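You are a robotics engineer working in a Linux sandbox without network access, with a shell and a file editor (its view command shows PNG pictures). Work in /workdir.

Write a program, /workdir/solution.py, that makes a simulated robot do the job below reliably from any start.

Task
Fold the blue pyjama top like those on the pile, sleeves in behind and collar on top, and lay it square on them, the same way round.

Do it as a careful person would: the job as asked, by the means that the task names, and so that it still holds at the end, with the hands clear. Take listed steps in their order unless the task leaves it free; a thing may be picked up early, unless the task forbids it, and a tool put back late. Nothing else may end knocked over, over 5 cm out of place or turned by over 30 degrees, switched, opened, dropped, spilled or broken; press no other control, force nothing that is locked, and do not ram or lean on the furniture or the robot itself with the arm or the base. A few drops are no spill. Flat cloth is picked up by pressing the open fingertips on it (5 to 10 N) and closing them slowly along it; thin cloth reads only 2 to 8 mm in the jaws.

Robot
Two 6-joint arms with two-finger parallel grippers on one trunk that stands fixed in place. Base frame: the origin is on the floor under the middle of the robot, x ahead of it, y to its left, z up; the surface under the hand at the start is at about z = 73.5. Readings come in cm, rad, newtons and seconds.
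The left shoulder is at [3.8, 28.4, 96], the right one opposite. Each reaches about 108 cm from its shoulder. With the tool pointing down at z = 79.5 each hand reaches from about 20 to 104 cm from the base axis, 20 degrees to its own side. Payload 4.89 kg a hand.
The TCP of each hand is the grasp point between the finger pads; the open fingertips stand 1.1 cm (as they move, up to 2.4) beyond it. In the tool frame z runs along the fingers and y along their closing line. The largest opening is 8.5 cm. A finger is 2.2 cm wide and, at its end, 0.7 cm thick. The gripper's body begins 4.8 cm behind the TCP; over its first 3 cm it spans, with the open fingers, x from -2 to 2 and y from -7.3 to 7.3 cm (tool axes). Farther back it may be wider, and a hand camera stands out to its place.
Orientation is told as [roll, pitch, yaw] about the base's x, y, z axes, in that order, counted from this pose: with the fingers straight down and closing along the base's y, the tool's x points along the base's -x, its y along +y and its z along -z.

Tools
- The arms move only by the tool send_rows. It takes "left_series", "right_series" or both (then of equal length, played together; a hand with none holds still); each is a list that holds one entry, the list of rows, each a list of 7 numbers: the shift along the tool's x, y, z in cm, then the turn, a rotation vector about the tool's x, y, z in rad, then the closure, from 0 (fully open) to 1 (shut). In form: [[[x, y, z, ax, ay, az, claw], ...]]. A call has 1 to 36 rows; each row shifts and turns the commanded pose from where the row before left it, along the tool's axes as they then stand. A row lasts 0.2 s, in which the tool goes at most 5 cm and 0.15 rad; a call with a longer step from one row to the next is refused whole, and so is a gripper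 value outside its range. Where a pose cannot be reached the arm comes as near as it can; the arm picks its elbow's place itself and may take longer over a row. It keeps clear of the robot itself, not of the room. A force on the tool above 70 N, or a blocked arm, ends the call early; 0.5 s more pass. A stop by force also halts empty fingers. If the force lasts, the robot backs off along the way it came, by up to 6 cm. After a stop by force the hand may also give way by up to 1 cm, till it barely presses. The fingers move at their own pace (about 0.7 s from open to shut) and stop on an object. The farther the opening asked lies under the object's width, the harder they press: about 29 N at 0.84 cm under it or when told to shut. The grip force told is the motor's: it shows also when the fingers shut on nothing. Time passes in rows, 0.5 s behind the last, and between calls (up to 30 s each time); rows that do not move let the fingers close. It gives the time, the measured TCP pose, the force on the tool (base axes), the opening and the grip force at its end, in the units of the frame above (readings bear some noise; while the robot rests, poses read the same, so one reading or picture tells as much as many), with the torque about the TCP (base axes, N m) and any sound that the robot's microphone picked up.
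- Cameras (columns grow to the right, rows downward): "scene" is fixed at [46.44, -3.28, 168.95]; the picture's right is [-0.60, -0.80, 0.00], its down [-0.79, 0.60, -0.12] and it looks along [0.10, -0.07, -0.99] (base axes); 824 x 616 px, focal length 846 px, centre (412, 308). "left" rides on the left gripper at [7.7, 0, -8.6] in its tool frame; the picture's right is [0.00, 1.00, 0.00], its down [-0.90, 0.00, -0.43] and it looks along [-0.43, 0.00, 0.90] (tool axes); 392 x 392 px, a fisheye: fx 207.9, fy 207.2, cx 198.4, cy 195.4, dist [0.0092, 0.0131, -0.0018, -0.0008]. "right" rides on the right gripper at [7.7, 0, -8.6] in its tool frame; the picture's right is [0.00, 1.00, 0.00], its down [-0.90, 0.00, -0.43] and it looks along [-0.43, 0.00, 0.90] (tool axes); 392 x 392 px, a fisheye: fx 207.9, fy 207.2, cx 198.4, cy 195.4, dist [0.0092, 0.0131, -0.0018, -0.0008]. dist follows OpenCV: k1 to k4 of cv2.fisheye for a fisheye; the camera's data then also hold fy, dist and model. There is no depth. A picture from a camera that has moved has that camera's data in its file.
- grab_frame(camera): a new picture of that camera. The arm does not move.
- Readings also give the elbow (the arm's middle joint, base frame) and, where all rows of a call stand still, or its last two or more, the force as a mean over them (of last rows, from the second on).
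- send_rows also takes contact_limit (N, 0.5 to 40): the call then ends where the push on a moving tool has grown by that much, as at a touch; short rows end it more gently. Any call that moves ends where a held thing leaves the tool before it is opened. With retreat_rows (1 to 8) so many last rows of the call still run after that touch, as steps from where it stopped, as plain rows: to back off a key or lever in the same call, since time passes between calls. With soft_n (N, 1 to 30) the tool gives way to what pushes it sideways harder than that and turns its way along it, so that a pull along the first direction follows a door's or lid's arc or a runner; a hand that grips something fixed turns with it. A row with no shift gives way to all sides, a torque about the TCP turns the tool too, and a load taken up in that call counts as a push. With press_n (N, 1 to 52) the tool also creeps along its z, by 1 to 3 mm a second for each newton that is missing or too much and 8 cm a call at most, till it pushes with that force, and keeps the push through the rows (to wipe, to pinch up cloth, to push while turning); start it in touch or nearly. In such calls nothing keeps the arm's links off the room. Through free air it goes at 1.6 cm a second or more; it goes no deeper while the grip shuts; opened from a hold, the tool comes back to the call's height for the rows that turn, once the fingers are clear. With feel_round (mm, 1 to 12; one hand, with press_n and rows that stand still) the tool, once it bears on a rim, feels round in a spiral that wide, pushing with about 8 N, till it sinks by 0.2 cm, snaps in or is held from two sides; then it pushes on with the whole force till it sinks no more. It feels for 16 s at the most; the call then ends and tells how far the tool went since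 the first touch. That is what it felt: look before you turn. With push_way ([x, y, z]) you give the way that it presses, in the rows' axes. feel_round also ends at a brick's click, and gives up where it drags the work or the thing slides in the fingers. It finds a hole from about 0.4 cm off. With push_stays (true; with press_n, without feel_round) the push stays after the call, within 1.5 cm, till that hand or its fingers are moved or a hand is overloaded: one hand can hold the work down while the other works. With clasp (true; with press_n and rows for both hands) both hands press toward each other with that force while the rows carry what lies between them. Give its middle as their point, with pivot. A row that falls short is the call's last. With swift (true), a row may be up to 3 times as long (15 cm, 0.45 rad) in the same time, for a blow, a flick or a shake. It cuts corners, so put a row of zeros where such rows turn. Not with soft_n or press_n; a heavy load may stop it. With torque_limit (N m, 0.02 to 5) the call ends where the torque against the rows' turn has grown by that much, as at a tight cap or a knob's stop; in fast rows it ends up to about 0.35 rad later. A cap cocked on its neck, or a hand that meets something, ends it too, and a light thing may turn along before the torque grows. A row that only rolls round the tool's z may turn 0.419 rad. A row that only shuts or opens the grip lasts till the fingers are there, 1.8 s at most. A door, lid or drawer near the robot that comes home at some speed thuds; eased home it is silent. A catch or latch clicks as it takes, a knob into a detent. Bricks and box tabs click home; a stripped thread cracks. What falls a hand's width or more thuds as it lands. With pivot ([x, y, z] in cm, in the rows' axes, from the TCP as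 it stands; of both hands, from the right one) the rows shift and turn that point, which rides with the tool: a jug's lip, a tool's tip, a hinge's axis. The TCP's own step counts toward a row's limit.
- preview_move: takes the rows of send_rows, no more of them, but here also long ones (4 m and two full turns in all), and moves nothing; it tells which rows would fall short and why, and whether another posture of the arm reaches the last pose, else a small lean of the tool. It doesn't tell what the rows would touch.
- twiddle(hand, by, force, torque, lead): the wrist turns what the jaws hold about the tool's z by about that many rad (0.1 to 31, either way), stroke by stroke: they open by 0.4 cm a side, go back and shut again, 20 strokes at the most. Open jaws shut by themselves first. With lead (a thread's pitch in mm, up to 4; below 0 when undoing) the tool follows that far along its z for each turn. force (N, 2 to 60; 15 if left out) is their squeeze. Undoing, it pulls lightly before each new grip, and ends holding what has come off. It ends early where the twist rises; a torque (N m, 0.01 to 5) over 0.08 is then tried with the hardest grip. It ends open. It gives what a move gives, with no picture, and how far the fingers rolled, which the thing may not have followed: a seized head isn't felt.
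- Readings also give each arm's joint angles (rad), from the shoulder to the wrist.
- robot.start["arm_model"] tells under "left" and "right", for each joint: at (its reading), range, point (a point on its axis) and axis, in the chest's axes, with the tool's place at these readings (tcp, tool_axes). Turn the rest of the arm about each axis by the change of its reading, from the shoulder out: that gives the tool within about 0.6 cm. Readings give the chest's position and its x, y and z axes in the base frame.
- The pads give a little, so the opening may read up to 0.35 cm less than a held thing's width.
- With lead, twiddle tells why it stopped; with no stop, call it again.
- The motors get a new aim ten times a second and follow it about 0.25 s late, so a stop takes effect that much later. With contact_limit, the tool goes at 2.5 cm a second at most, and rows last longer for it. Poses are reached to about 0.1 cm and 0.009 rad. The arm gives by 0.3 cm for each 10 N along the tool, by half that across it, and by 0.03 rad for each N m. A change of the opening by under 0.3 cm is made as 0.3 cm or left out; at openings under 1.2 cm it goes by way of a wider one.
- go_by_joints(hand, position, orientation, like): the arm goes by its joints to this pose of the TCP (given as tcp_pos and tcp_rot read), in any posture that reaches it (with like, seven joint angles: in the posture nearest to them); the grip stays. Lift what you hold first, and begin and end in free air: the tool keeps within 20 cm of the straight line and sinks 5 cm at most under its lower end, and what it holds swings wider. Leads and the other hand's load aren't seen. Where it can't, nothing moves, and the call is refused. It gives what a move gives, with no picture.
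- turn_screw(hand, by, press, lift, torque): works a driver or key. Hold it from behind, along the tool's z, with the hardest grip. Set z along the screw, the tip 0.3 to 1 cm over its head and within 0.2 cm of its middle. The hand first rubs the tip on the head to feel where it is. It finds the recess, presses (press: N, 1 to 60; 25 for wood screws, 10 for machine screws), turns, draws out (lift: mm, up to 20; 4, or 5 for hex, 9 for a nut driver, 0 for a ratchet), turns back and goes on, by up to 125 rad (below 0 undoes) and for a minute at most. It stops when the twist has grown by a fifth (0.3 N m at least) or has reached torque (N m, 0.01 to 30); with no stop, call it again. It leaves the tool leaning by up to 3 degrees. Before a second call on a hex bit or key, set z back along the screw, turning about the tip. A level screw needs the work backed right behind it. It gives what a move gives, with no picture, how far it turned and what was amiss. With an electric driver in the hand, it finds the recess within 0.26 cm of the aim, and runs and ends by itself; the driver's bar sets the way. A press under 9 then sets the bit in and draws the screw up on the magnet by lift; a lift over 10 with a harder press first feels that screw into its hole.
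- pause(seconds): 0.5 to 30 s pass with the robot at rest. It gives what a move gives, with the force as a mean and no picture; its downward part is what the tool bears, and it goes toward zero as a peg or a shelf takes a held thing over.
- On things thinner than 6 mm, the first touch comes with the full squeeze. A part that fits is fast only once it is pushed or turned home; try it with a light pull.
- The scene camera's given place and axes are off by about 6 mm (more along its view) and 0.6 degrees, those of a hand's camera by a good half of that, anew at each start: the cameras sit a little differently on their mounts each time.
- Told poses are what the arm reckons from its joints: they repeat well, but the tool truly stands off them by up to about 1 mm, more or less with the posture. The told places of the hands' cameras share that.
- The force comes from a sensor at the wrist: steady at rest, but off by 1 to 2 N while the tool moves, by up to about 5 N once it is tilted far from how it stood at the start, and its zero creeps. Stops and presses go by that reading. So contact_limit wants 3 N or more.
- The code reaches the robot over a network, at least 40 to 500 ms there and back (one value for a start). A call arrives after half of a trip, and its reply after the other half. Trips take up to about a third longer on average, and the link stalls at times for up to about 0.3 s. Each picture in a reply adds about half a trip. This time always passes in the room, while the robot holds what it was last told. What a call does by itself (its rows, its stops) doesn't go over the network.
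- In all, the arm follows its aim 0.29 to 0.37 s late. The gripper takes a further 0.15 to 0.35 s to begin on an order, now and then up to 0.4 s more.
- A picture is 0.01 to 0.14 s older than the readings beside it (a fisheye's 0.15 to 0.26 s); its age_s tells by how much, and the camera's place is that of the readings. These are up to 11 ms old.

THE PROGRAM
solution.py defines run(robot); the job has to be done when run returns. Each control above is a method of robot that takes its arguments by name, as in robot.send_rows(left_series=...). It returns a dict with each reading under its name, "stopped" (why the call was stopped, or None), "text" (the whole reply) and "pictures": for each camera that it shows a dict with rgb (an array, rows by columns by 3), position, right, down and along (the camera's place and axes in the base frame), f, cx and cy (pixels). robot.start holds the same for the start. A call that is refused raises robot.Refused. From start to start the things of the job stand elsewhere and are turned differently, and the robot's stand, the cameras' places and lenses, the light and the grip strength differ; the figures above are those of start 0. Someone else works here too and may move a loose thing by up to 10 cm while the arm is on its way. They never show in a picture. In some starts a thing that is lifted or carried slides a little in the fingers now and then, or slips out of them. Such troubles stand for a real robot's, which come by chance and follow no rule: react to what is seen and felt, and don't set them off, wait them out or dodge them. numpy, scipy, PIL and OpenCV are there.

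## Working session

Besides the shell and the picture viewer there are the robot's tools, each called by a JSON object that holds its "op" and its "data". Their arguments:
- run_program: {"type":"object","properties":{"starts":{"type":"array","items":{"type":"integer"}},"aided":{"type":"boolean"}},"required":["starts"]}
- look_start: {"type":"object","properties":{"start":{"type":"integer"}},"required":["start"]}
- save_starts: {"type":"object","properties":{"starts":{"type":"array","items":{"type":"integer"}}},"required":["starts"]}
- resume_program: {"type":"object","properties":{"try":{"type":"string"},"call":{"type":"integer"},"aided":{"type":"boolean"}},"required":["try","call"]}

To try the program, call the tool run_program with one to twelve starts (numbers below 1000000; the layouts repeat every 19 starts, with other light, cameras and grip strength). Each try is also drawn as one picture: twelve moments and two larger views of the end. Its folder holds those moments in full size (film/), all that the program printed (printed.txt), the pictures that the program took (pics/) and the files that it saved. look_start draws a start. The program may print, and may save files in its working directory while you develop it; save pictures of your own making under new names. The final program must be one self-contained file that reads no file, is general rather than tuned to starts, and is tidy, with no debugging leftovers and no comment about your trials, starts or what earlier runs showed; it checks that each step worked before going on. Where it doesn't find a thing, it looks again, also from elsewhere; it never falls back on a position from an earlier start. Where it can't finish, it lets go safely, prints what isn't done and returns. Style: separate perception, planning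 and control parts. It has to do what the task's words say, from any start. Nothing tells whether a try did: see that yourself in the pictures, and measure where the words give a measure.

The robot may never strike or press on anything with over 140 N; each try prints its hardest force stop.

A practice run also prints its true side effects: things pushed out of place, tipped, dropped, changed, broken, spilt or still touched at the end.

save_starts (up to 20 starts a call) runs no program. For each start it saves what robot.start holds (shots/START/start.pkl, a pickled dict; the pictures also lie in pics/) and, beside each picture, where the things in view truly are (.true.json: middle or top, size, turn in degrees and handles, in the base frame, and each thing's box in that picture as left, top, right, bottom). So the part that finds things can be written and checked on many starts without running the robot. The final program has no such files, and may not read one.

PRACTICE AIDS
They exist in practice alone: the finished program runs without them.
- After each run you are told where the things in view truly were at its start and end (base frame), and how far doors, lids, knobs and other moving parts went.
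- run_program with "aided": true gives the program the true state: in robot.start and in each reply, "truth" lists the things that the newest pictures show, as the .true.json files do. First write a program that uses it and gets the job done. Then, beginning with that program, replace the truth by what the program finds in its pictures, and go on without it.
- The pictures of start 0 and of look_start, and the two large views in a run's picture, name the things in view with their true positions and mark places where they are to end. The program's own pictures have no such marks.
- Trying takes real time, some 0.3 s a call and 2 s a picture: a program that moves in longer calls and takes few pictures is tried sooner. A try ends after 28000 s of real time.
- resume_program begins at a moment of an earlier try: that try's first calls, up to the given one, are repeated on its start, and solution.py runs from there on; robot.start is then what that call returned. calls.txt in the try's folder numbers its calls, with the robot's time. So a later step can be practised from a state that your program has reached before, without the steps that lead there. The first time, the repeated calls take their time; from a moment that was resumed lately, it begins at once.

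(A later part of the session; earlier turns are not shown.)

```bash
cd /workdir/dev; cat c_plan.py
```

```text
# --------------------------------------------------------------------------- planning

class Grip:
    """A pinch: the fingers stand `opening` apart round `spot` and close along `closing`.

    The hand follows by `sweep` while they close, so that the finger ahead can stay where it is.
    """

    def __init__(self, spot, closing, opening=3.2, sweep=0.0, lean=UPRIGHT, height=0.0):
        self.spot, self.closing = np.array(spot[:2], float), unit(closing)
        self.opening, self.sweep, self.lean, self.height = opening, sweep, np.array(lean, float), height
        self.held = self.spot + self.closing * sweep

    def twisted(self, angle):
        closing = direction(heading(self.closing) + angle)
        return Grip(self.held - closing * self.sweep, closing, self.opening, self.sweep, self.lean, self.height)


class Stroke:
    """A grip and the way points after it: (xy, z, turn since the pinch, the lean that suits the cloth best)."""

    def __init__(self, grip, way):
        self.grip = grip
        self.way = [(grip.held, TOUCH_Z + 0.2 + grip.height, 0.0, grip.lean)] + list(way)


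def shortage(room):
    """A cost that is nil with 3 cm of room or more, and steep with none."""
    return 0.04 * excess(3.0 - room) ** 2 + 30.0 * excess(0.5 - room)


class Room:
    """Checks poses against the arms' reach, each other and the furniture, and picks hands and leans."""

    LEANS = np.array([[0.0, 0.0]] + [r * direction(a) for r, n in ((0.25, 8), (0.5, 12), (0.75, 12))
                                     for a in np.arange(n) * 2 * np.pi / n])
    TILTS = np.array([0.0, 0.15, -0.15, 0.3, -0.3, 0.45, -0.45, 0.6, -0.6])
    TRUNK = Block(Frame((-20, 0), (1, 0)).rectangle(37, 42), 80.0)

    def __init__(self, start):
        self.arms = {hand: ArmModel(start, hand) for hand in HANDS}
        self.table, self.things, self.surroundings, self.pile = None, [], [], None

    def furnish(self, table):
        """Takes note of the things on the table, and keeps off what may stand behind it and beside its far half."""
        self.table = table
        self.things = [Block(polygon, TABLE_Z + 4.8) for polygon in table.things]
        behind = Frame((table.far + 1, 0), (1, 0)).rectangle(50, 400)
        beside = Frame((table.near + 35, table.left + 52), (1, 0)).rectangle(100, 100)
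        self.surroundings = [Block(behind, 300.0), Block(beside, TABLE_Z + 40)]

    def _free(self, hand, poses):
        room, tails, heads = links = self.arms[hand].links(poses)
        points = tails[:, :, None] + (heads - tails)[:, :, None] * np.linspace(0, 1, 5)[:, None]
        over_table = np.delete(points[..., 2].min(2) - TABLE_Z - ArmModel.RADII, ArmModel.FINGERS, axis=1)
        room = np.minimum(room, over_table.min(1) - 1.0)
        for block in [self.TRUNK] + self.things + self.surroundings + ([self.pile.block] if self.pile else []):
            room = np.minimum(room, (block.gap(points).min(2) - ArmModel.RADII).min(1))
        return room, links

    def margin(self, paths):
        """The least room, in cm, along both hands' lists of poses; below 0 the move cannot be made."""
        rows = densify(paths, step=4.0, turn=0.25)
        (a, one), (b, two) = (self._free(hand, rows[hand]) for hand in HANDS)
        return float(min(a.min(), b.min(), link_gap(one, two).min() - 2.5))

    def fits(self, hand, wish):
        return self._free(hand, wish)[0][0] > 0.5

    def eased(self, hand, wish):
        """The pose itself, or the one with the nearest lean that leaves the arm room."""
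        poses = np.array([wish] + [changed(wish, lean=lean) for lean in self.LEANS])
        return poses[np.argmin(((poses - wish) ** 2).sum(1) + shortage(self._free(hand, poses)[0]))]

    def viewpoint(self, hand, spot, height, yaw=0.0):
        """A pose within reach from which the hand's camera looks down on `spot`."""
        base = self.arms[hand].base[:2]
        out = spot + 0.12 * height * direction(yaw) - base
        lean = min(0.4, excess(np.linalg.norm(out) - 74.0) / 35)
        place = base + unit(out) * np.clip(np.linalg.norm(out), 34.0, 74.0 + 22 * lean)
        return self.eased(hand, pose(place, TABLE_Z + height, yaw, -lean * unit(out), JAW))

    def _options(self, hand, grip, point, yaw, pinching):
        """The poses that may serve at one way point, with their costs and the arm's links."""
        xy, z, turn, wish = point
        leans = np.vstack([wish, self.LEANS])
        if pinching:
            leans = np.outer(self.TILTS, perp(grip.closing)) + np.clip(wish @ grip.closing, -0.1, 0.1) * grip.closing
        poses = np.array([pose(xy, z, yaw + turn, lean, pinching * (grip.opening + 2 * grip.sweep)) for lean in leans])
        if z < TABLE_Z + 11:
            slant = np.linalg.norm(leans, axis=1)
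            poses[:, :2] += TIP * np.sinc(slant / np.pi)[:, None] * leans
            poses[:, 2] -= TIP * (1 - np.cos(slant)) - 0.9 * np.sin(slant)
        room, links = self._free(hand, poses)
        cost = ((leans - wish) ** 2).sum(1) + shortage(room)
        best = np.argsort(cost)[:16]
        return poses[best], cost[best], [part[best] for part in links]

    def _cheapest(self, options):
        """The best leans along the way, given both hands' options at each way point, by dynamic programming."""
        total, trails, before = None, None, None
        for (lp, lc, ll), (rp, rc, rl) in zip(options["left"], options["right"]):
            i, j = np.indices((len(lp), len(rp))).reshape(2, -1)
            cost = lc[i] + rc[j] + shortage(link_gap([a[i] for a in ll], [a[j] for a in rl]) - 2.5)
            leans = np.hstack([lp[i, 4:6], rp[j, 4:6]])
            if total is None:
                total, trails = cost, [[pair] for pair in zip(lp[i], rp[j])]
            else:
                steps = total + 0.5 * ((leans[:, None] - before) ** 2).sum(-1)
                total = cost + steps.min(1)
                trails = [trails[k] + [pair] for k, pair in zip(steps.argmin(1), zip(lp[i], rp[j]))]
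            before = leans
        trail = trails[int(total.argmin())]
        return float(total.min()), {hand: [pair[k] for pair in trail] for k, hand in enumerate(HANDS)}

    def _choices(self, hand, stroke, twists):
        """The few cheapest ways for one hand to do a stroke, each as (grip, options at the way points)."""
        found = []
        for twist in twists:
            grip = stroke.grip.twisted(twist)
            for yaw in heading(grip.closing) + np.pi * (np.arange(-2, 2) + 0.5):
                way = [self._options(hand, grip, point, yaw, i == 0) for i, point in enumerate(stroke.way)]
                found.append((sum(options[1][0] for options in way) + abs(twist), grip, way))
        found.sort(key=lambda choice: choice[0])
        return [choice[1:] for choice in found[:1 + min(len(twists), 3)] if choice[0] < 30]

    def _best(self, strokes, twists):
        idle = {h: [(PARKED[h][None], np.zeros(1), self.arms[h].links(PARKED[h]))] * len(strokes[0].way) for h in HANDS}
        best, plan = np.inf, None
        for order in itertools.permutations(HANDS, len(strokes)):
            for choice in itertools.product(*(self._choices(hand, stroke, twists) for hand, stroke in zip(order, strokes))):
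                cost, paths = self._cheapest({**idle, **{hand: way for hand, (_, way) in zip(order, choice)}})
                cost += 0.01 * sum(abs(path[0][3]) for path in paths.values())
                cost += sum(distance(grip.closing, stroke.grip.closing) for (grip, _), stroke in zip(choice, strokes))
                if cost < best and self.margin(paths) > 0:
                    best, plan = cost, {hand: (grip, paths[hand]) for hand, (grip, _) in zip(order, choice)}
        print("PLAN twists %d cost %.2f" % (len(twists), best))  #DEV
        return best, plan

    def assign(self, strokes):
        """Returns {hand: (grip, poses)} for one or two strokes at once, or None; cramped grips are turned."""
        found = self._best(strokes, [0.0])
        if found[0] > 6.0:
            found = min(found, self._best(strokes, [0.0, 0.45, -0.45, 0.9, -0.9]), key=lambda f: f[0])
        return found[1]

    def strain(self, points):
        """For each hand, a rough cost of working at these points, too near to its shoulder or too far."""
        spans = np.array([np.linalg.norm(points - self.arms[hand].base[:2], axis=-1) for hand in HANDS])
        return 0.04 * excess(33.0 - spans) ** 2 + 0.025 * excess(spans - 81.0) ** 2

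    def crowding(self, points, wish):
        """A cost for cloth at these points coming nearer than `wish` to the things on the table."""
        return sum(excess(wish - block.beside(points).min()) ** 2 for block in self.things)

    def unfitness(self, frame, pairs):
        """A cost for the top lying flat in this frame, with both hands at work at each pair of its places."""
        cloth = frame.at(*rim(PATTERN).T)
        strain = self.strain(frame.at(*np.moveaxis(np.array(pairs, float), -1, 0)))
        return (np.minimum(strain[0, :, 0] + strain[1, :, 1], strain[0, :, 1] + strain[1, :, 0]).sum()
                + 3.0 * self.crowding(cloth, 0.3) + 0.03 * self.crowding(cloth, 5.0)
                + 0.5 * excess(5.0 - self.pile.block.beside(cloth).min()) ** 2
                + excess(max(self.table.near + 0.5, 23.0) - cloth[:, 0].min()) ** 2
                + excess(cloth[:, 1].max() + 1.0 - self.table.left) ** 2)


def choose_site(room):
    """The frame in which the top is to lie while it is folded: clear of all else and within both hands' reach."""
    pairs = [[(3, 14), (32, 22)], [(3, -14), (32, -22)], [(40, 7.5), (40, -7.5)], [(1, 7.5), (1, -7.5)],
             [(2, 13), (2, -13)], [(33, 20), (33, -20)]]

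    def cost(site):
        return (room.unfitness(site, pairs) + 0.004 * excess(46.0 - abs(site.at(10.0)[1] - room.pile.centre[1])) ** 2
                + 0.03 * excess(room.table.near + 6.0 - site.origin[0]) ** 2 + 4.0 * (heading(site.up) + 0.05) ** 2)

    return min((Frame((room.table.near + back, y), direction(angle)) for angle in (-0.3, -0.2, -0.1, 0.0, 0.1)
                for back in np.arange(-3.0, 15.0) for y in np.arange(-34.0, 11.0, 2.0)), key=cost)


def stages(room, site, up):
    """Frames to lay a top in whose collar points along `up`: the site, or a stage on the turn toward it."""
    turn = wrap(heading(site.up) - heading(up))
    if abs(turn) < 1.7:
        yield site
    middles = [site.at(22.0) + (x, y) for x in (-4, 0, 4) for y in range(-12, 25, 4)]
    for part in (1.55, 1.2) if abs(turn) > 1.7 else (abs(turn) / 2,):
        ups = [direction(heading(up) + way * part) for way in (1, -1) if way * turn > 0 or abs(turn) > 2.8]
        frames = [Frame(middle - 22.0 * way, way) for middle in middles for way in ups]
        yield min(frames, key=lambda frame: room.unfitness(frame, [[(2, 13), (2, -13)], [(44, 13), (44, -13)]]))


def laying(grips, frame, first, last, drop, widths, squared=False):
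    """Strokes that hang the cloth up between two grips at one station and lay it down toward another.

    The first grip ends on the frame's left; `widths` are the hands' distances as it hangs and as it is laid. With
    `squared` the fingers are turned to close along the way; else they turn with the line between them.
    """
    start, end, across = frame.at(first), frame.at(last), frame.across
    way, middle, between = unit(end - start), (grips[0].held + grips[1].held) / 2, grips[0].held - grips[1].held
    swing = wrap(heading(across) - heading(between))
    strokes = []
    for grip, side in zip(grips, (1, -1)):
        hung, out = np.outer(widths, side * across / 2)
        half = side * direction(heading(between) + swing / 2) * (np.linalg.norm(between) + widths[0]) / 4
        turn = wrap(2 * (heading(way) - heading(grip.closing))) / 2 if squared else swing
        lean = way * (0.0 if squared else 0.3)
        strokes.append(Stroke(grip, [
            (grip.held + 0.15 * (start - middle), TOUCH_Z + 8, 0.0, grip.lean),
            ((middle + start) / 2 + half, TOUCH_Z + 0.7 * drop, turn / 2, UPRIGHT),
            (start - 2 * way + hung, TOUCH_Z + drop + 3, turn, UPRIGHT),
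            (start + 3 * way + out, TOUCH_Z + drop - 3, turn, UPRIGHT),
            ((start + end) / 2 + out, TOUCH_Z + 0.42 * drop, turn, 0.6 * lean),
            (end - 5 * way + out, TOUCH_Z + 2.8, turn, lean),
            (end + out, TOUCH_Z + 0.8, turn, lean)]))
    return strokes


def loose_grip(shape, corner):
    """A grip at a loose corner, with the wrist leaning off the heap."""
    _, spot, closing, _ = corner
    return Grip(spot, closing, opening=3.6, lean=0.25 * perp(closing) * np.sign(perp(closing) @ (spot - shape.centre)))


def edge_grip(edge, inward, inset, height=0.0):
    """A grip whose outer finger comes in from beyond the edge, so that the edge lies between the pads."""
    return Grip(edge + inset * inward, inward, sweep=1.6, lean=-0.09 * inward, height=height)


def heap_stretch(shape, pair, site, shift):
    """Strokes that hang a heap up by a pair of its corners and lay it down away from the robot."""
    grips = sorted((loose_grip(shape, corner) for corner in pair), key=lambda grip: -grip.spot @ site.across)
    apart = distance(grips[0].held, grips[1].held)
    return laying(grips, site, 2 + shift, 35 + shift, 33, (np.clip(apart, 20.0, 36.0), 41.0), squared=True)


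def hem_lift(hem, turn_over, frame):
    """Strokes that hang the top up by the corners of its hem and lay it down in the frame, shoulders first."""
    axes, left, right = hem
    grips = [Grip(corner + 0.9 * axes.up - side * 1.7 * axes.across, axes.up) for corner, side in ((left, 1), (right, -1))]
    return laying(grips[::-1] if turn_over else grips, frame, 42, 1.9, 40, (26.5, 26.5))


def shoulder_lift(top):
    """Strokes that lift the shoulders, so that the sleeves fall free, and lay them down again."""
    frame = top.frame
    grips = [edge_grip(top.shape.edge(frame.at(20.0, side * 11.5), frame.up), -frame.up, 0.9) for side in (1, -1)]
    station = np.mean([frame.of(grip.held)[0] for grip in grips])
    return laying(grips, frame, station - 17, station, 20, (23.4, 23.4))


def fetch(grip, site):
    """A stroke that lifts the top clear of what it lies on and lays it down across the site."""
    start, end = site.at(20.0, -14.0), site.at(20.0, 18.0)
    return Stroke(grip, [(grip.held, TOUCH_Z + 15, 0.0, UPRIGHT), (0.7 * grip.held + 0.3 * start, TOUCH_Z + 42, 0.0, UPRIGHT),
                         (start, TOUCH_Z + 40, 0.0, UPRIGHT), (end, TOUCH_Z + 2, 0.0, UPRIGHT)])


def arc(start, end, heights, lean, arch, count, drift=UPRIGHT):
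    """Way points of a fold: over an arch, as high as that share of its half span, while the wrist leans ahead."""
    rise = max(arch * distance(start, end) / 2, 2.5)
    return [((start + end) / 2 + (start - end) / 2 * np.cos(np.pi * u) + drift * min(1.0, 2 * u),
             TOUCH_Z + np.interp(u, (0, 1), heights) + rise * np.sin(np.pi * u), 0.0, unit(end - start) * lean * u)
            for u in np.arange(1, count + 1) / count]


def side_fold(shape, frame, side, width, stations):
    """Strokes that turn one side in, at these stations, so that it ends half of `width` from the middle line."""
    bulges = (0.5, 0.1) if side > 0 else (-0.3, -0.5)   # how far the fold ends beyond its line, at hem and sleeve
    strokes = []
    for station in stations:
        grip = edge_grip(shape.edge(frame.at(station), side * frame.across), -side * frame.across, 0.9)
        along, across = frame.of(grip.held)
        line = width / 2 - np.interp(along, (3, 32), bulges)
        strokes.append(Stroke(grip, arc(grip.held, frame.at(along, side * 2 * line - across), (0.3, 0.9), 0.6, 0.8, 4)))
    return strokes


def collar_fold(strip, length, nearest):
    """Strokes that bring the shoulders over the hem and leave a packet of that length.

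    The lifted shoulders first draw the strip on till its hem lies at x = `nearest` or beyond.
    """
    frame, strokes = strip.frame, []
    drawn = excess(nearest - 1.2 - frame.at(strip.length - TOP_LENGTH)[0])
    for side in (1, -1):
        edge = strip.shape.edge(frame.at(strip.length / 2, side * (strip.width / 2 - 1.8)), frame.up)
        grip = edge_grip(edge, -frame.up, INSET, height=0.2)
        along, across = frame.of(grip.held)
        start, end = frame.at(np.array([along, 2 * (strip.length - length) - along - 2.6]) + drawn, across)
        lift = [(place, TOUCH_Z + 9, 0.0, UPRIGHT) for place in (grip.held, start)]
        strokes.append(Stroke(grip, lift + arc(start, end, (0.5, 1.8), 0.7, 0.6, 6, 0.4 * side * frame.across)[1:]))
    return strokes


class Tow:
    """Ways to draw a folded top by one corner from one frame into another.

    It follows the hand like a trailer whose axle lies a little behind its middle. `corner` is given by its end
    (0 at the fold, 1 at the collar) and its side.
    """

    def __init__(self, room, packet, frame, goal, corner=(0, -1)):
        self.room, self.packet, self.frame, self.goal = room, packet, frame, goal
        self.corner = np.array([(1.6, packet.length - 6.0)[corner[0]], corner[1] * (packet.width / 2 - 2.0)])
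        self.lever = self.corner - (packet.length / 2 - 0.3, 0.0)
        self.bar = np.linalg.norm(self.lever) + 70.0 / np.linalg.norm(self.lever)

    def _outward(self, frame):
        return unit(frame.at(*self.lever) - frame.origin)

    def _grip(self, height):
        return Grip(self.frame.at(*self.corner), -self._outward(self.frame), opening=4.5, height=height + 0.3)

    def _track(self, lead_in, lead_out, straight):
        """The hand's places and the packet's headings while the axle runs along a Bezier curve and a line."""
        first, last = self._outward(self.frame), self._outward(self.goal)
        start, end = self.frame.at(*self.corner), self.goal.at(*(self.corner + TOW_SHORT))
        knots = np.array([start, start + lead_in * first, end - (straight + lead_out) * last, end - straight * last])
        knots -= self.bar * np.array([first, first, last, last])
        u = np.linspace(0, 1, 41)[:, None]
        axle = np.hstack([(1 - u) ** 3, 3 * u * (1 - u) ** 2, 3 * u ** 2 * (1 - u), u ** 3]) @ knots
        run = np.hstack([(1 - u) ** 2, 2 * u * (1 - u), u ** 2]) @ np.diff(knots, axis=0)
        headings = np.unwrap(np.arctan2(run[:, 1], run[:, 0]))
        places = np.vstack([axle + self.bar * direction(headings).T, end])
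        run_up = np.r_[0, np.cumsum(np.linalg.norm(np.diff(places, axis=0), axis=1))]
        even = np.linspace(0, run_up[-1], int(run_up[-1]) + 2)
        return (np.column_stack([np.interp(even, run_up, column) for column in places.T]),
                np.interp(even, run_up, np.r_[headings, headings[-1]]))

    def _cost(self, places, headings):
        """Sharp turns buckle the packet; it should run straight as it climbs the pile, and touch nothing else."""
        room, packet = self.room, self.packet
        outline = rim(Frame((0, 0), (1, 0)).rectangle(packet.length, packet.width), 3) - self.corner
        up = direction(headings - heading(self.lever)).T[:, None]
        cloth = places[:, None] + outline[:, :1] * up + outline[:, 1:] * up[..., ::-1] * (-1, 1)
        skew = np.arcsin(np.clip(np.abs(np.diff(headings)) * self.bar, 0, 1))
        early = room.pile.block.beside(cloth[:-38].reshape(-1, 2)).min(initial=9.0)
        return (2.0 * (excess(skew - 0.75) ** 2).sum() + 0.05 * (skew ** 2).sum() + 0.7 * (skew[-25:] ** 2).sum()
                + 0.15 * room.strain(places).sum(1).min() + room.crowding(cloth, 1.5) + 0.3 * excess(1.5 - early) ** 2
                + excess(cloth[..., 0].max() + 3.0 - room.table.far) ** 2 + 0.01 * len(places))

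    def climbs(self):
        """The best few strokes from the table onto the pile, with the corner held high so as not to push the pile."""
        leads = (6, 11, 17, 24, 32, 42)
        tracks = [self._track(*shape) for shape in itertools.product(leads, leads, (3, 8, 14, 21))]
        pile = self.room.pile
        for places, headings in sorted(tracks, key=lambda track: self._cost(*track))[:6]:
            print("TOW cost %.2f n %d" % (self._cost(places, headings), len(places)))  #DEV
            heights = np.interp(pile.block.beside(places), (4, 12), (pile.top + TIP + 10.5, TOUCH_Z + 1.5))
            heights = np.minimum(heights, pile.top + TIP + 1.2 + 0.62 * np.arange(len(places))[::-1])
            picks = np.linspace(0, len(places) - 1, len(places) // 6 + 2).astype(int)[1:]
            yield Stroke(self._grip(0.0), [(places[i], heights[i], headings[i] - headings[0], 0.6 * direction(headings[i]))
                                           for i in picks])

    def nudge(self):
        """The short straight pull on the pile that leaves the least miss, as (that miss, stroke)."""
        grip, options = self._grip(self.room.pile.top - TABLE_Z), []
        for skew, length in itertools.product(np.linspace(-1.4, 1.4, 15), np.arange(1.0, 25.0, 0.5)):
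            turn = skew - 2 * np.arctan(np.tan(skew / 2) * np.exp(-length / self.bar))
            way, up = direction(heading(self._outward(self.frame)) + skew), direction(heading(self.frame.up) + turn)
            end = grip.held + length * way
            options.append((self.packet.miss(Frame(Frame(end, up).at(*-self.corner), up), self.goal), turn, end))
        miss, turn, end = min(options, key=lambda option: option[0])
        z = TOUCH_Z + grip.height + 1.0
        return miss, Stroke(grip, [(0.8 * grip.held + 0.2 * end, z + 0.5, 0.0, UPRIGHT), (end, z, turn, UPRIGHT)])


INSET, TOW_SHORT = 1.7, (0.4, 0.9)
```

```bash
cd /workdir/dev; cat d_ctl.py
```

```text
# --------------------------------------------------------------------------- control

class Arms:
    """Moves both hands along poses, and pinches, carries and lets go of cloth."""

    def __init__(self, robot, room):
        self.robot, self.room = robot, room
        self.reading = robot.start
        self.mount = {hand: None for hand in HANDS}
        self.aim = {hand: pose((0, 0), 0, gap=min(self.opening(hand), JAW)) for hand in HANDS}
        self.aim = {hand: self.measured(hand) for hand in HANDS}

    def measured(self, hand):
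        axes = Rotation.from_euler("xyz", self.reading[hand + "_tcp_rot"]).as_matrix()
        lean = unit(axes[:2, 2]) * np.arccos(np.clip(axes[2, 2], -1, 1))
        upright = Rotation.from_rotvec([lean[1], -lean[0], 0]).as_matrix() @ axes
        yaw = self.aim[hand][3] + wrap(heading(upright[:2, 0]) - self.aim[hand][3])
        place = self.reading[hand + "_tcp_pos"]
        return pose(place, place[2], yaw, lean, self.aim[hand][6])

    def opening(self, hand):
        return float(self.reading[hand + "_finger_gap"])

    def force(self, hand):
        return np.array(self.reading.get(hand + "_mean force", self.reading[hand + "_force"]), float)

    def holds(self, hands):
        return all(0.1 < self.opening(hand) < 2.5 for hand in hands)

    def picture(self, hand):
        self.last_frame = self.robot.grab_frame(camera=hand)  #DEV
        return Camera(self.last_frame["pictures"][hand], self.mount[hand])  #DEV
        return Camera(self.robot.grab_frame(camera=hand)["pictures"][hand], self.mount[hand])

    def _send(self, rows, **options):
        """Plays rows of poses in one call and tells whether the hands got to the last ones."""
        series = {}
        for hand, poses in rows.items():
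            chain = np.vstack([self.aim[hand], poses])
            axes = tool_axes(chain)
            shifts = np.einsum("nij,ni->nj", axes[:-1], np.diff(chain[:, :3], axis=0))
            turns = Rotation.from_matrix(axes[:-1].transpose(0, 2, 1) @ axes[1:]).as_rotvec()
            closure = np.clip(1 - chain[1:, 6:] / JAW, 0, 1)
            series[hand + "_series"] = [np.hstack([shifts, turns, closure]).tolist()]
        self.reading = self.robot.send_rows(**series, **options)
        arrived = not self.reading["stopped"]
        for hand, poses in rows.items():
            self.aim[hand] = poses[-1].copy()
            actual = self.measured(hand)
            there = distance(actual[:3], poses[-1][:3]) < 0.8 and distance(actual[3:6], poses[-1][3:6]) < 0.1
            arrived &= there
            if not there or self.reading["stopped"] or options or self.force(hand)[2] < 3:
                self.aim[hand] = actual
        LOG(self, rows, arrived, options)  #DEV
        return arrived

    def follow(self, paths, step=4.8, settle=0):
        """Moves the given hands through their lists of poses; tells whether they got to the end."""
        rows = densify({hand: [self.aim[hand]] + list(path) for hand, path in paths.items()}, step)
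        rows = {hand: np.vstack([r] + [r[-1]] * settle) for hand, r in rows.items()}
        count = len(next(iter(rows.values())))
        return all(self._send({hand: r[i:i + 36] for hand, r in rows.items()}) for i in range(0, count, 36))

    def _route(self, goals):
        """Paths to the goals over everything on the table; where need be, one hand waits or goes aside."""
        lifted, above = ({h: self.room.eased(h, changed(p[h], z=max(p[h][2], TABLE_Z + 15))) for h in HANDS}
                         for p in (self.aim, goals))
        stages = {"n": lifted, "g": above, "p": PARKED}
        best = None
        for route in ("", "gn", "ng", "pn pg", "np gp", "pp", "pn pp pg", "np pp gp", "pn pp gp", "np pp pg"):
            paths = {h: [lifted[h]] + [stages[stop[k]][h] for stop in route.split()] + [above[h]]
                     for k, h in enumerate(HANDS)}
            margin = self.room.margin(paths)
            if best is None or margin > best[0] + 0.3:
                best = margin, paths
            if margin > 0.5:
                break
        return {hand: best[1][hand] + [goals[hand]] for hand in HANDS}

    def travel(self, goals, settle=0):
        """Takes empty hands to their goals; a hand with none is parked."""
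        goals = {**PARKED, **goals}
        if not (self.follow(self._route(goals), settle=settle) or self.follow(self._route(goals), settle=settle)):
            raise Missed("an arm did not get to its place")

    def hover(self, plan):
        """Brings the open fingers over their grips."""
        self.travel({hand: self._raised(hand, self._opened(*part), 7.0) for hand, part in plan.items()}, settle=1)

    @staticmethod
    def _opened(grip, poses):
        return changed(poses[0], xy=poses[0][:2] - grip.closing * grip.sweep, gap=grip.opening)

    def _raised(self, hand, start, by):
        return self.room.eased(hand, changed(start, z=start[2] + by))

    def pinch(self, plan):
        """Presses the open fingertips on the cloth and closes them along it; an empty hand tries farther in."""
        starts = {hand: self._opened(*part) for hand, part in plan.items()}
        empty = list(plan)
        for _ in range(3):
            self.follow({hand: [changed(starts[hand], z=starts[hand][2] + 2), starts[hand]] for hand in empty})
            for _ in range(3):
                self._send({hand: np.array([self.aim[hand]] * 3) for hand in empty}, press_n=7.0)
                if min(self.force(hand)[2] for hand in empty) > 4.0:
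                    break
            rows = {}
            for hand in empty:
                grip, start = plan[hand][0], self.aim[hand]
                shut = changed(start, xy=start[:2] + grip.closing * grip.sweep, gap=0.0)
                rows[hand] = np.array([(start + shut) / 2 if grip.sweep else start, shut])
            self._send(rows, press_n=7.0)
            empty = [hand for hand in empty if not self.holds([hand])]
            if not empty:
                return
            self.follow({hand: [changed(self.aim[hand], z=self.aim[hand][2] + 2)] for hand in empty})
            for hand in empty:
                starts[hand][:2] += 0.7 * plan[hand][0].closing
            self.follow({hand: [changed(starts[hand], z=starts[hand][2] + 2)] for hand in empty}, settle=2)
        self.let_go()
        raise Missed("the fingers did not take up the cloth")

    def carry(self, paths, step=4.0):
        """Takes the cloth along the paths, from their second poses on; tells whether all hands still hold it.

        If one hand loses the cloth early, the other takes it back; if late, the other goes on.
        """
        lead = max(paths)
        ahead = list(range(1, len(paths[lead])))
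        for _ in range(4):
            if self.follow({hand: [changed(path[i], gap=0.0) for i in ahead] for hand, path in paths.items()}, step):
                break
            if not any(self.holds([hand]) for hand in paths):
                break
            nearest = min(ahead, key=lambda i: distance(paths[lead][i][:3], self.aim[lead][:3]))
            if not self.holds(paths) and 0 < nearest < 0.4 * len(paths[lead]):
                ahead = list(range(nearest - 1, -1, -1))
            else:
                ahead = ahead[ahead.index(nearest) + 1:] or ahead[-1:]
        return self.holds(paths)

    def stretch(self):
        """Moves the hands apart till the cloth between them is taut; returns how far apart they then are."""
        apart = unit((self.aim["left"] - self.aim["right"])[:2])
        ways = {"left": apart / 2, "right": -apart / 2}
        for _ in range(14):
            width = distance(self.aim["left"][:2], self.aim["right"][:2])
            pull = (self.force("right") - self.force("left"))[:2] @ apart / 2
            if pull > 2.2 or width > 46.0 or not self.holds(HANDS):
                break
            step = 3.6 if pull < 0.9 and width < 34.0 else 2.6 if pull < 1.0 else 1.3
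            self.follow({hand: [self.room.eased(hand, changed(p, xy=p[:2] + step * ways[hand]))]
                         for hand, p in self.aim.items()})
        return distance(self.aim["left"][:2], self.aim["right"][:2])

    def release(self, paths, opening=1.8):
        """Opens the fingers a little and draws them off the cloth, on along the way that they came."""
        opened, clear = {}, {}
        for hand, path in paths.items():
            now, onward = self.aim[hand], unit(path[-1][:2] - path[-2][:2])
            opened[hand] = changed(now, xy=now[:2] + onward * opening / 3, gap=opening)
            clear[hand] = changed(opened[hand], xy=opened[hand][:2] + onward)
            clear[hand][:3] -= 3.5 * tool_axes(now)[:, 2]
            if not self.room.fits(hand, clear[hand]):
                opened[hand], clear[hand] = changed(now, gap=opening), changed(now, z=now[2] + 3.5, gap=opening)
        self.follow({hand: [p] for hand, p in opened.items()}, settle=1)
        self.follow({hand: [p] for hand, p in clear.items()}, step=2.0)

    def let_go(self):
        """Lowers whatever a hand still holds, opens the fingers and lifts them clear."""
        for hand in HANDS:
            if self.holds([hand]) and self.aim[hand][6] == 0 and self.aim[hand][2] > TOUCH_Z + 8:
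                self.follow({hand: [self.room.eased(hand, changed(self.aim[hand], z=TOUCH_Z + 8))]})
        self.follow({hand: [changed(p, gap=max(p[6], 3.0))] for hand, p in self.aim.items()}, settle=2)
        self.follow({hand: [self._raised(hand, p, excess(TOUCH_Z + 8 - p[2]))] for hand, p in self.aim.items()})
```

```bash
cd /workdir/dev; cat e_job.py
```

```text
# --------------------------------------------------------------------------- the job

class Eyes:
    """Takes the hands' cameras to where they see the table, the pile and the top."""

    STANDS = (((50, 5), (50, -58)), ((62, 20), (52, -85)), ((62, -8), (36, -92)))

    def __init__(self, arms, room):
        self.arms, self.room = arms, room
        self.where = None

    def look(self, spot, height, z, yaw=0.0, hand="right"):
        self.arms.travel({hand: self.room.viewpoint(hand, spot, height, yaw)}, settle=2)
        return TopView(self.arms.picture(hand), z)

    def survey(self):
        """Finds the table with the things on it, the pile and the loose top."""
        cameras, places = [], []
        for stands in self.STANDS:
            self.arms.travel({hand: self.room.eased(hand, pose(xy, TABLE_Z + 48, gap=JAW))
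                              for hand, xy in zip(HANDS, stands)}, settle=2)
            cameras += [self.arms.picture(hand) for hand in HANDS]
            try:
                self.room.furnish(Table(cameras))
            except Missed:
                continue
            for camera in cameras[-2:]:
                for shape in TopView(camera, TABLE_Z + 3).shapes(self.room.table.top(3.0)):
                    if shape.whole and all(distance(shape.centre, other.centre) > 12 for other in places):
                        places.append(shape)
            if len(places) >= 2 and any(self._measure_pile(shape.centre)
                                        for shape in sorted(places, key=squareness, reverse=True)):
                break
        else:
            raise Trouble("the pile and the loose top were not both found")
        self.where = max(places, key=lambda shape: (distance(shape.centre, self.room.pile.centre) > 15, shape.area)).centre
        for polygon in self.room.table.things:
            spot = min(rim(polygon), key=lambda point: distance(point, self.where))
            hand = min(HANDS, key=lambda h: distance(self.room.arms[h].base[:2], spot))
            cameras.append(self.look(spot, 36, TABLE_Z, hand=hand).camera)
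        self.room.furnish(Table(cameras))

    def _folded_top(self, spot, z, yaw=0.0, offset=0.0):
        view = self.look(spot + offset * direction(yaw), 31, z, yaw)
        shapes = [shape for shape in view.shapes() if looks_folded(shape) and distance(shape.centre, spot) < 15]
        return (view.camera, shapes[0]) if shapes else None

    def _measure_pile(self, spot):
        """Looks at the pile from three sides, which also tells its height and how the camera sits."""
        z = TABLE_Z + 3.4
        for _ in range(2):
            first = self._folded_top(spot, z)
            if first is None:
                return False
            spot = first[1].centre
            views = [first] + [self._folded_top(spot, z, yaw, -6.0) for yaw in (1.3, -1.9)]
            if all(view and distance(view[1].centre, spot) < 2.0 for view in views):
                self.arms.mount["right"], z = triangulate(*zip(*views), z)
                break
        return self.check_pile(spot, z + 0.8)

    def check_pile(self, spot, top):
        """Measures where the pile lies now; tells whether it was found."""
        seen = self._folded_top(spot, top - 0.8)
        if seen:
            self.room.pile = Pile(seen[1], top)
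            P = self.room.pile; print("PILE", P.centre, "%.1f" % np.degrees(heading(P.frame.up)), "%.1f x %.1f top %.1f" % (P.length, P.width, top), [(x["centre"], x.get("yaw")) for x in truth(self.arms.last_frame, "folded pyjama top")])  #DEV
        return seen is not None

    def pile_top(self):
        """The outline of the pile together with what lies on it."""
        pile = self.room.pile
        view = self.look(pile.centre, 34, pile.top + 1.5)
        shapes = [shape for shape in view.shapes() if pile.block.beside(shape.points).min() < 0]
        if not shapes:
            raise Trouble("the pile is not to be seen")
        SEEN(self, view, shapes[0])  #DEV
        return shapes[0]

    def top(self, height=40, z=TABLE_Z + 0.3):
        """The outline of the loose top, looked for where it was last and then all over the table."""
        table, spot = self.room.table, self.where
        elsewhere = [np.array([table.near + 25, y]) for y in (-15, -50, 10, -80)]
        for attempt in range(7):
            view = self.look(spot, height + 2 * min(attempt, 3), z)
            shapes = [shape for shape in view.shapes(table.top(8.0) & ~self.room.pile.hidden(view)) if shape.area > 210]
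            if shapes:
                shape = min(shapes, key=lambda s: distance(s.centre, spot))
                if shape.whole and distance(shape.centre, spot) < 12:
                    self.where = shape.centre
                    SEEN(self, view, shape)  #DEV
                    return shape
                spot = shape.centre
            elif elsewhere:
                spot = elsewhere.pop(0)
        raise Trouble("the loose top is not to be seen")


class Job:
    """Spreads the top face down, folds its sides in and its shoulders over, and draws it onto the pile."""

    def __init__(self, robot):
        self.room = Room(robot.start)
        self.arms = Arms(robot, self.room)
        self.eyes = Eyes(self.arms, self.room)
        self.site, self.last_held = None, []

    def take(self, shape, alternatives):
        """Pinches the cloth for the first list of strokes that the arms can do, and returns the hands' paths."""
        plan = next(filter(None, map(self.room.assign, alternatives)), None)
        if plan is None:
            raise OutOfReach("the arms cannot reach the cloth where they would have to")
        MARK(self.eyes, plan)  #DEV
        self.arms.hover(plan)
        hand = max(plan)
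        if has_moved(shape, TopView(self.arms.picture(hand), shape.z, jaws_open=False), plan[hand][0].spot):
            raise Missed("the top has been moved")
        self.arms.pinch(plan)
        return {hand: poses for hand, (_, poses) in plan.items()}

    def move(self, shape, alternatives, opening=1.8):
        """Takes the cloth, carries it and lets go. A miss shows in the next look, so it is only reported."""
        try:
            paths = self.take(shape, alternatives)
        except Missed as reason:
            print("Trying again: %s." % reason)
            return False
        held = self.arms.carry(paths)
        self.arms.release(paths, opening)
        return held

    def fetch(self, shape):
        """Brings the top to the site with one hand."""
        corners = sorted(loose_corners(shape), key=lambda corner: -corner[3])
        self.move(shape, ([fetch(loose_grip(shape, corner), self.site)] for corner in corners))
        self.eyes.where = self.site.at(20.0)

    def stretch_out(self, shape):
        """Hangs the heap up by its two outermost corners, draws it taut and lays it down away from the robot."""
        pairs = outermost_pairs(shape, self.last_held)[:3]
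        paths = self.take(shape, (heap_stretch(shape, pair, self.site, shift) for pair in pairs for shift in (0, 5, -5)))
        self.arms.carry({hand: path[:4] for hand, path in paths.items()}, step=4.8)
        between = paths["left"][4][:2] - paths["right"][4][:2]
        wider = unit(between) * (self.arms.stretch() - np.linalg.norm(between)) / 2
        paths = {hand: [self.room.eased(hand, changed(p, xy=p[:2] + side * wider)) for p in paths[hand][3:]]
                 for hand, side in zip(HANDS, (1, -1))}
        self.arms.carry(paths)
        self.arms.release(paths)
        self.last_held, self.eyes.where = [path[-1][:2] for path in paths.values()], self.site.at(20.0)

    def lay_by_hem(self, top, hem):
        """Lifts the top by its hem and lays it down with its face below."""
        frames = stages(self.room, self.site, -hem[0].up if top.face_up() else hem[0].up)
        self.move(top.shape, (hem_lift(hem, top.face_up(), frame) for frame in frames))
        self.eyes.where = self.site.at(21.0)

    def lies_flat(self, top):
        hanging = excess(self.room.table.near + 1.0 - top.frame.origin[0]) * 3
        print("FLAT", top.frame.origin, "%.2f" % heading(top.frame.up), "L %.1f w %.1f flat %.3f marks %d" % (top.length, top.width, top.flatness(), len(top.shape.marks)), top.shape.sleeve_tip(top.frame, 1), top.shape.sleeve_tip(top.frame, -1))  #DEV
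        return (not top.shape.marks and top.flatness() > 0.85 and top.length > TOP_LENGTH - 1.8 - hanging
                and top.frame.up @ self.site.up > 0.97 and distance(top.frame.origin, self.site.origin) < 6)

    def spread(self):
        """Lays the top flat and face down in the site, and returns its measures."""
        expected, hem_lifts, shoulder_lifts = None, 0, 0
        for _ in range(16):
            shape = self.eyes.top()
            hem = find_hem(shape, expected)
            top = hem and Garment(shape, hem[0].up, 22.0)
            try:
                if top and self.lies_flat(top):
                    if top.sleeves_out() or shoulder_lifts >= SHOULDER_LIFTS:
                        return top
                    shoulder_lifts += 1
                    self.move(shape, [shoulder_lift(top)])
                elif top and hem_lifts < 3:
                    hem_lifts += 1
                    self.lay_by_hem(top, hem)
                else:
                    hem_lifts = 0
                    self.stretch_out(shape)
                expected = self.site.up
            except OutOfReach:
                self.fetch(shape)
            except Missed as reason:
                print("Trying again: %s." % reason)
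        raise Trouble("the top could not be spread flat")

    def fold_side(self, frame, shape, side):
        """Turns one side with its sleeve in, and returns the top's frame and outline after that."""
        width = self.room.pile.width
        for _ in range(4):
            hem_station = max(3.0, self.room.table.near + 3.5 - frame.origin[0])
            stations = [station for station in (hem_station, shape.sleeve_tip(frame, side)[0] + 0.3)
                        if side * frame.of(shape.edge(frame.at(station), side * frame.across))[1] > width / 2 + 3.0]
            if not stations:
                return frame, shape
            self.move(shape, [side_fold(shape, frame, side, width, stations)])
            before, shape = shape, self.eyes.top()
            frame = followed(frame, before, shape, -side)
            print("SIDE", side, extents(frame.of(shape.points), np.arange(3, 40, 4), 0)[:, (side + 1) // 2])  #DEV
        raise Spoilt("a side does not stay folded in")

    def fold_over(self, frame, shape):
        """Brings the shoulders over the hem, and returns the packet."""
        for _ in range(3):
            strip = Garment(shape, frame.up, 34.0)
            print("STRIP", strip.frame.origin, "%.2f L %.1f w %.1f" % (heading(strip.frame.up), strip.length, strip.width))  #DEV
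            self.move(shape, [collar_fold(strip, self.room.pile.length + 0.5, max(self.room.table.near + 4.5, 28.0))])
            self.eyes.where = strip.frame.at(12.0)
            shape = self.eyes.top(30, TABLE_Z + 1.5)
            if np.ptp(frame.of(shape.points)[:, 0]) < 0.85 * TOP_LENGTH:
                packet = Packet(shape, -frame.up)
                print("PACKET", packet.frame.origin, "%.2f L %.1f w %.1f" % (heading(packet.frame.up), packet.length, packet.width), "marks", packet.marks.mean(0), packet.faults(self.room.pile))  #DEV
                return packet
            shape = self.eyes.top()
        raise Spoilt("the shoulders do not stay folded over")

    def fold(self):
        top = self.spread()
        frame, shape = top.frame, top.shape
        for side in (-1, 1):
            frame, shape = self.fold_side(frame, shape, side)
        return self.fold_over(frame, shape)

    def stack(self, packet):
        """Draws the packet onto the pile and sets it square."""
        self.eyes.check_pile(self.room.pile.centre, self.room.pile.top)
        pile = self.room.pile
        goal = Frame(pile.frame.at(-packet.length / 2), pile.frame.up)
        self.move(packet.shape, ([stroke] for stroke in Tow(self.room, packet, packet.frame, goal).climbs()), 2.4)
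        for _ in range(NUDGES + 1):
            shape = self.eyes.pile_top()
            frame = packet.found_in(shape, goal.at(*packet.marks[0]))
            STACKED(self, packet, frame, goal, shape)  #DEV
            if frame is None or packet.miss(frame, goal) < NUDGE_FROM or _ == NUDGES:
                break
            nudges = sorted((Tow(self.room, packet, frame, goal, corner).nudge()
                             for corner in itertools.product((0, 1), (1, -1))), key=lambda nudge: nudge[0])
            print("NUDGE", [(round(n[0], 1), frame.of(n[1].grip.held), goal.of(n[1].way[-1][0]) - goal.of(n[1].grip.held)) for n in nudges])  #DEV
            self.move(shape, ([stroke] for _, stroke in nudges[:1]), 2.4)

    def run(self):
        self.eyes.survey()
        self.site = choose_site(self.room)
        T = self.room.table; print("SITE", self.site.origin, heading(self.site.up), "table", np.array([T.near, T.far, T.left]), [(t.min(0), t.max(0)) for t in T.things])  #DEV
        self.stack(self.fold())
        self.arms.travel({})


def run(robot):
    job = Job(robot)
    try:
        job.run()
    except (Trouble, robot.Refused) as reason:
        print("Not done: %s." % reason)
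        job.arms.let_go()


SHOULDER_LIFTS, NUDGES, NUDGE_FROM = 1, 2, 1.3
```

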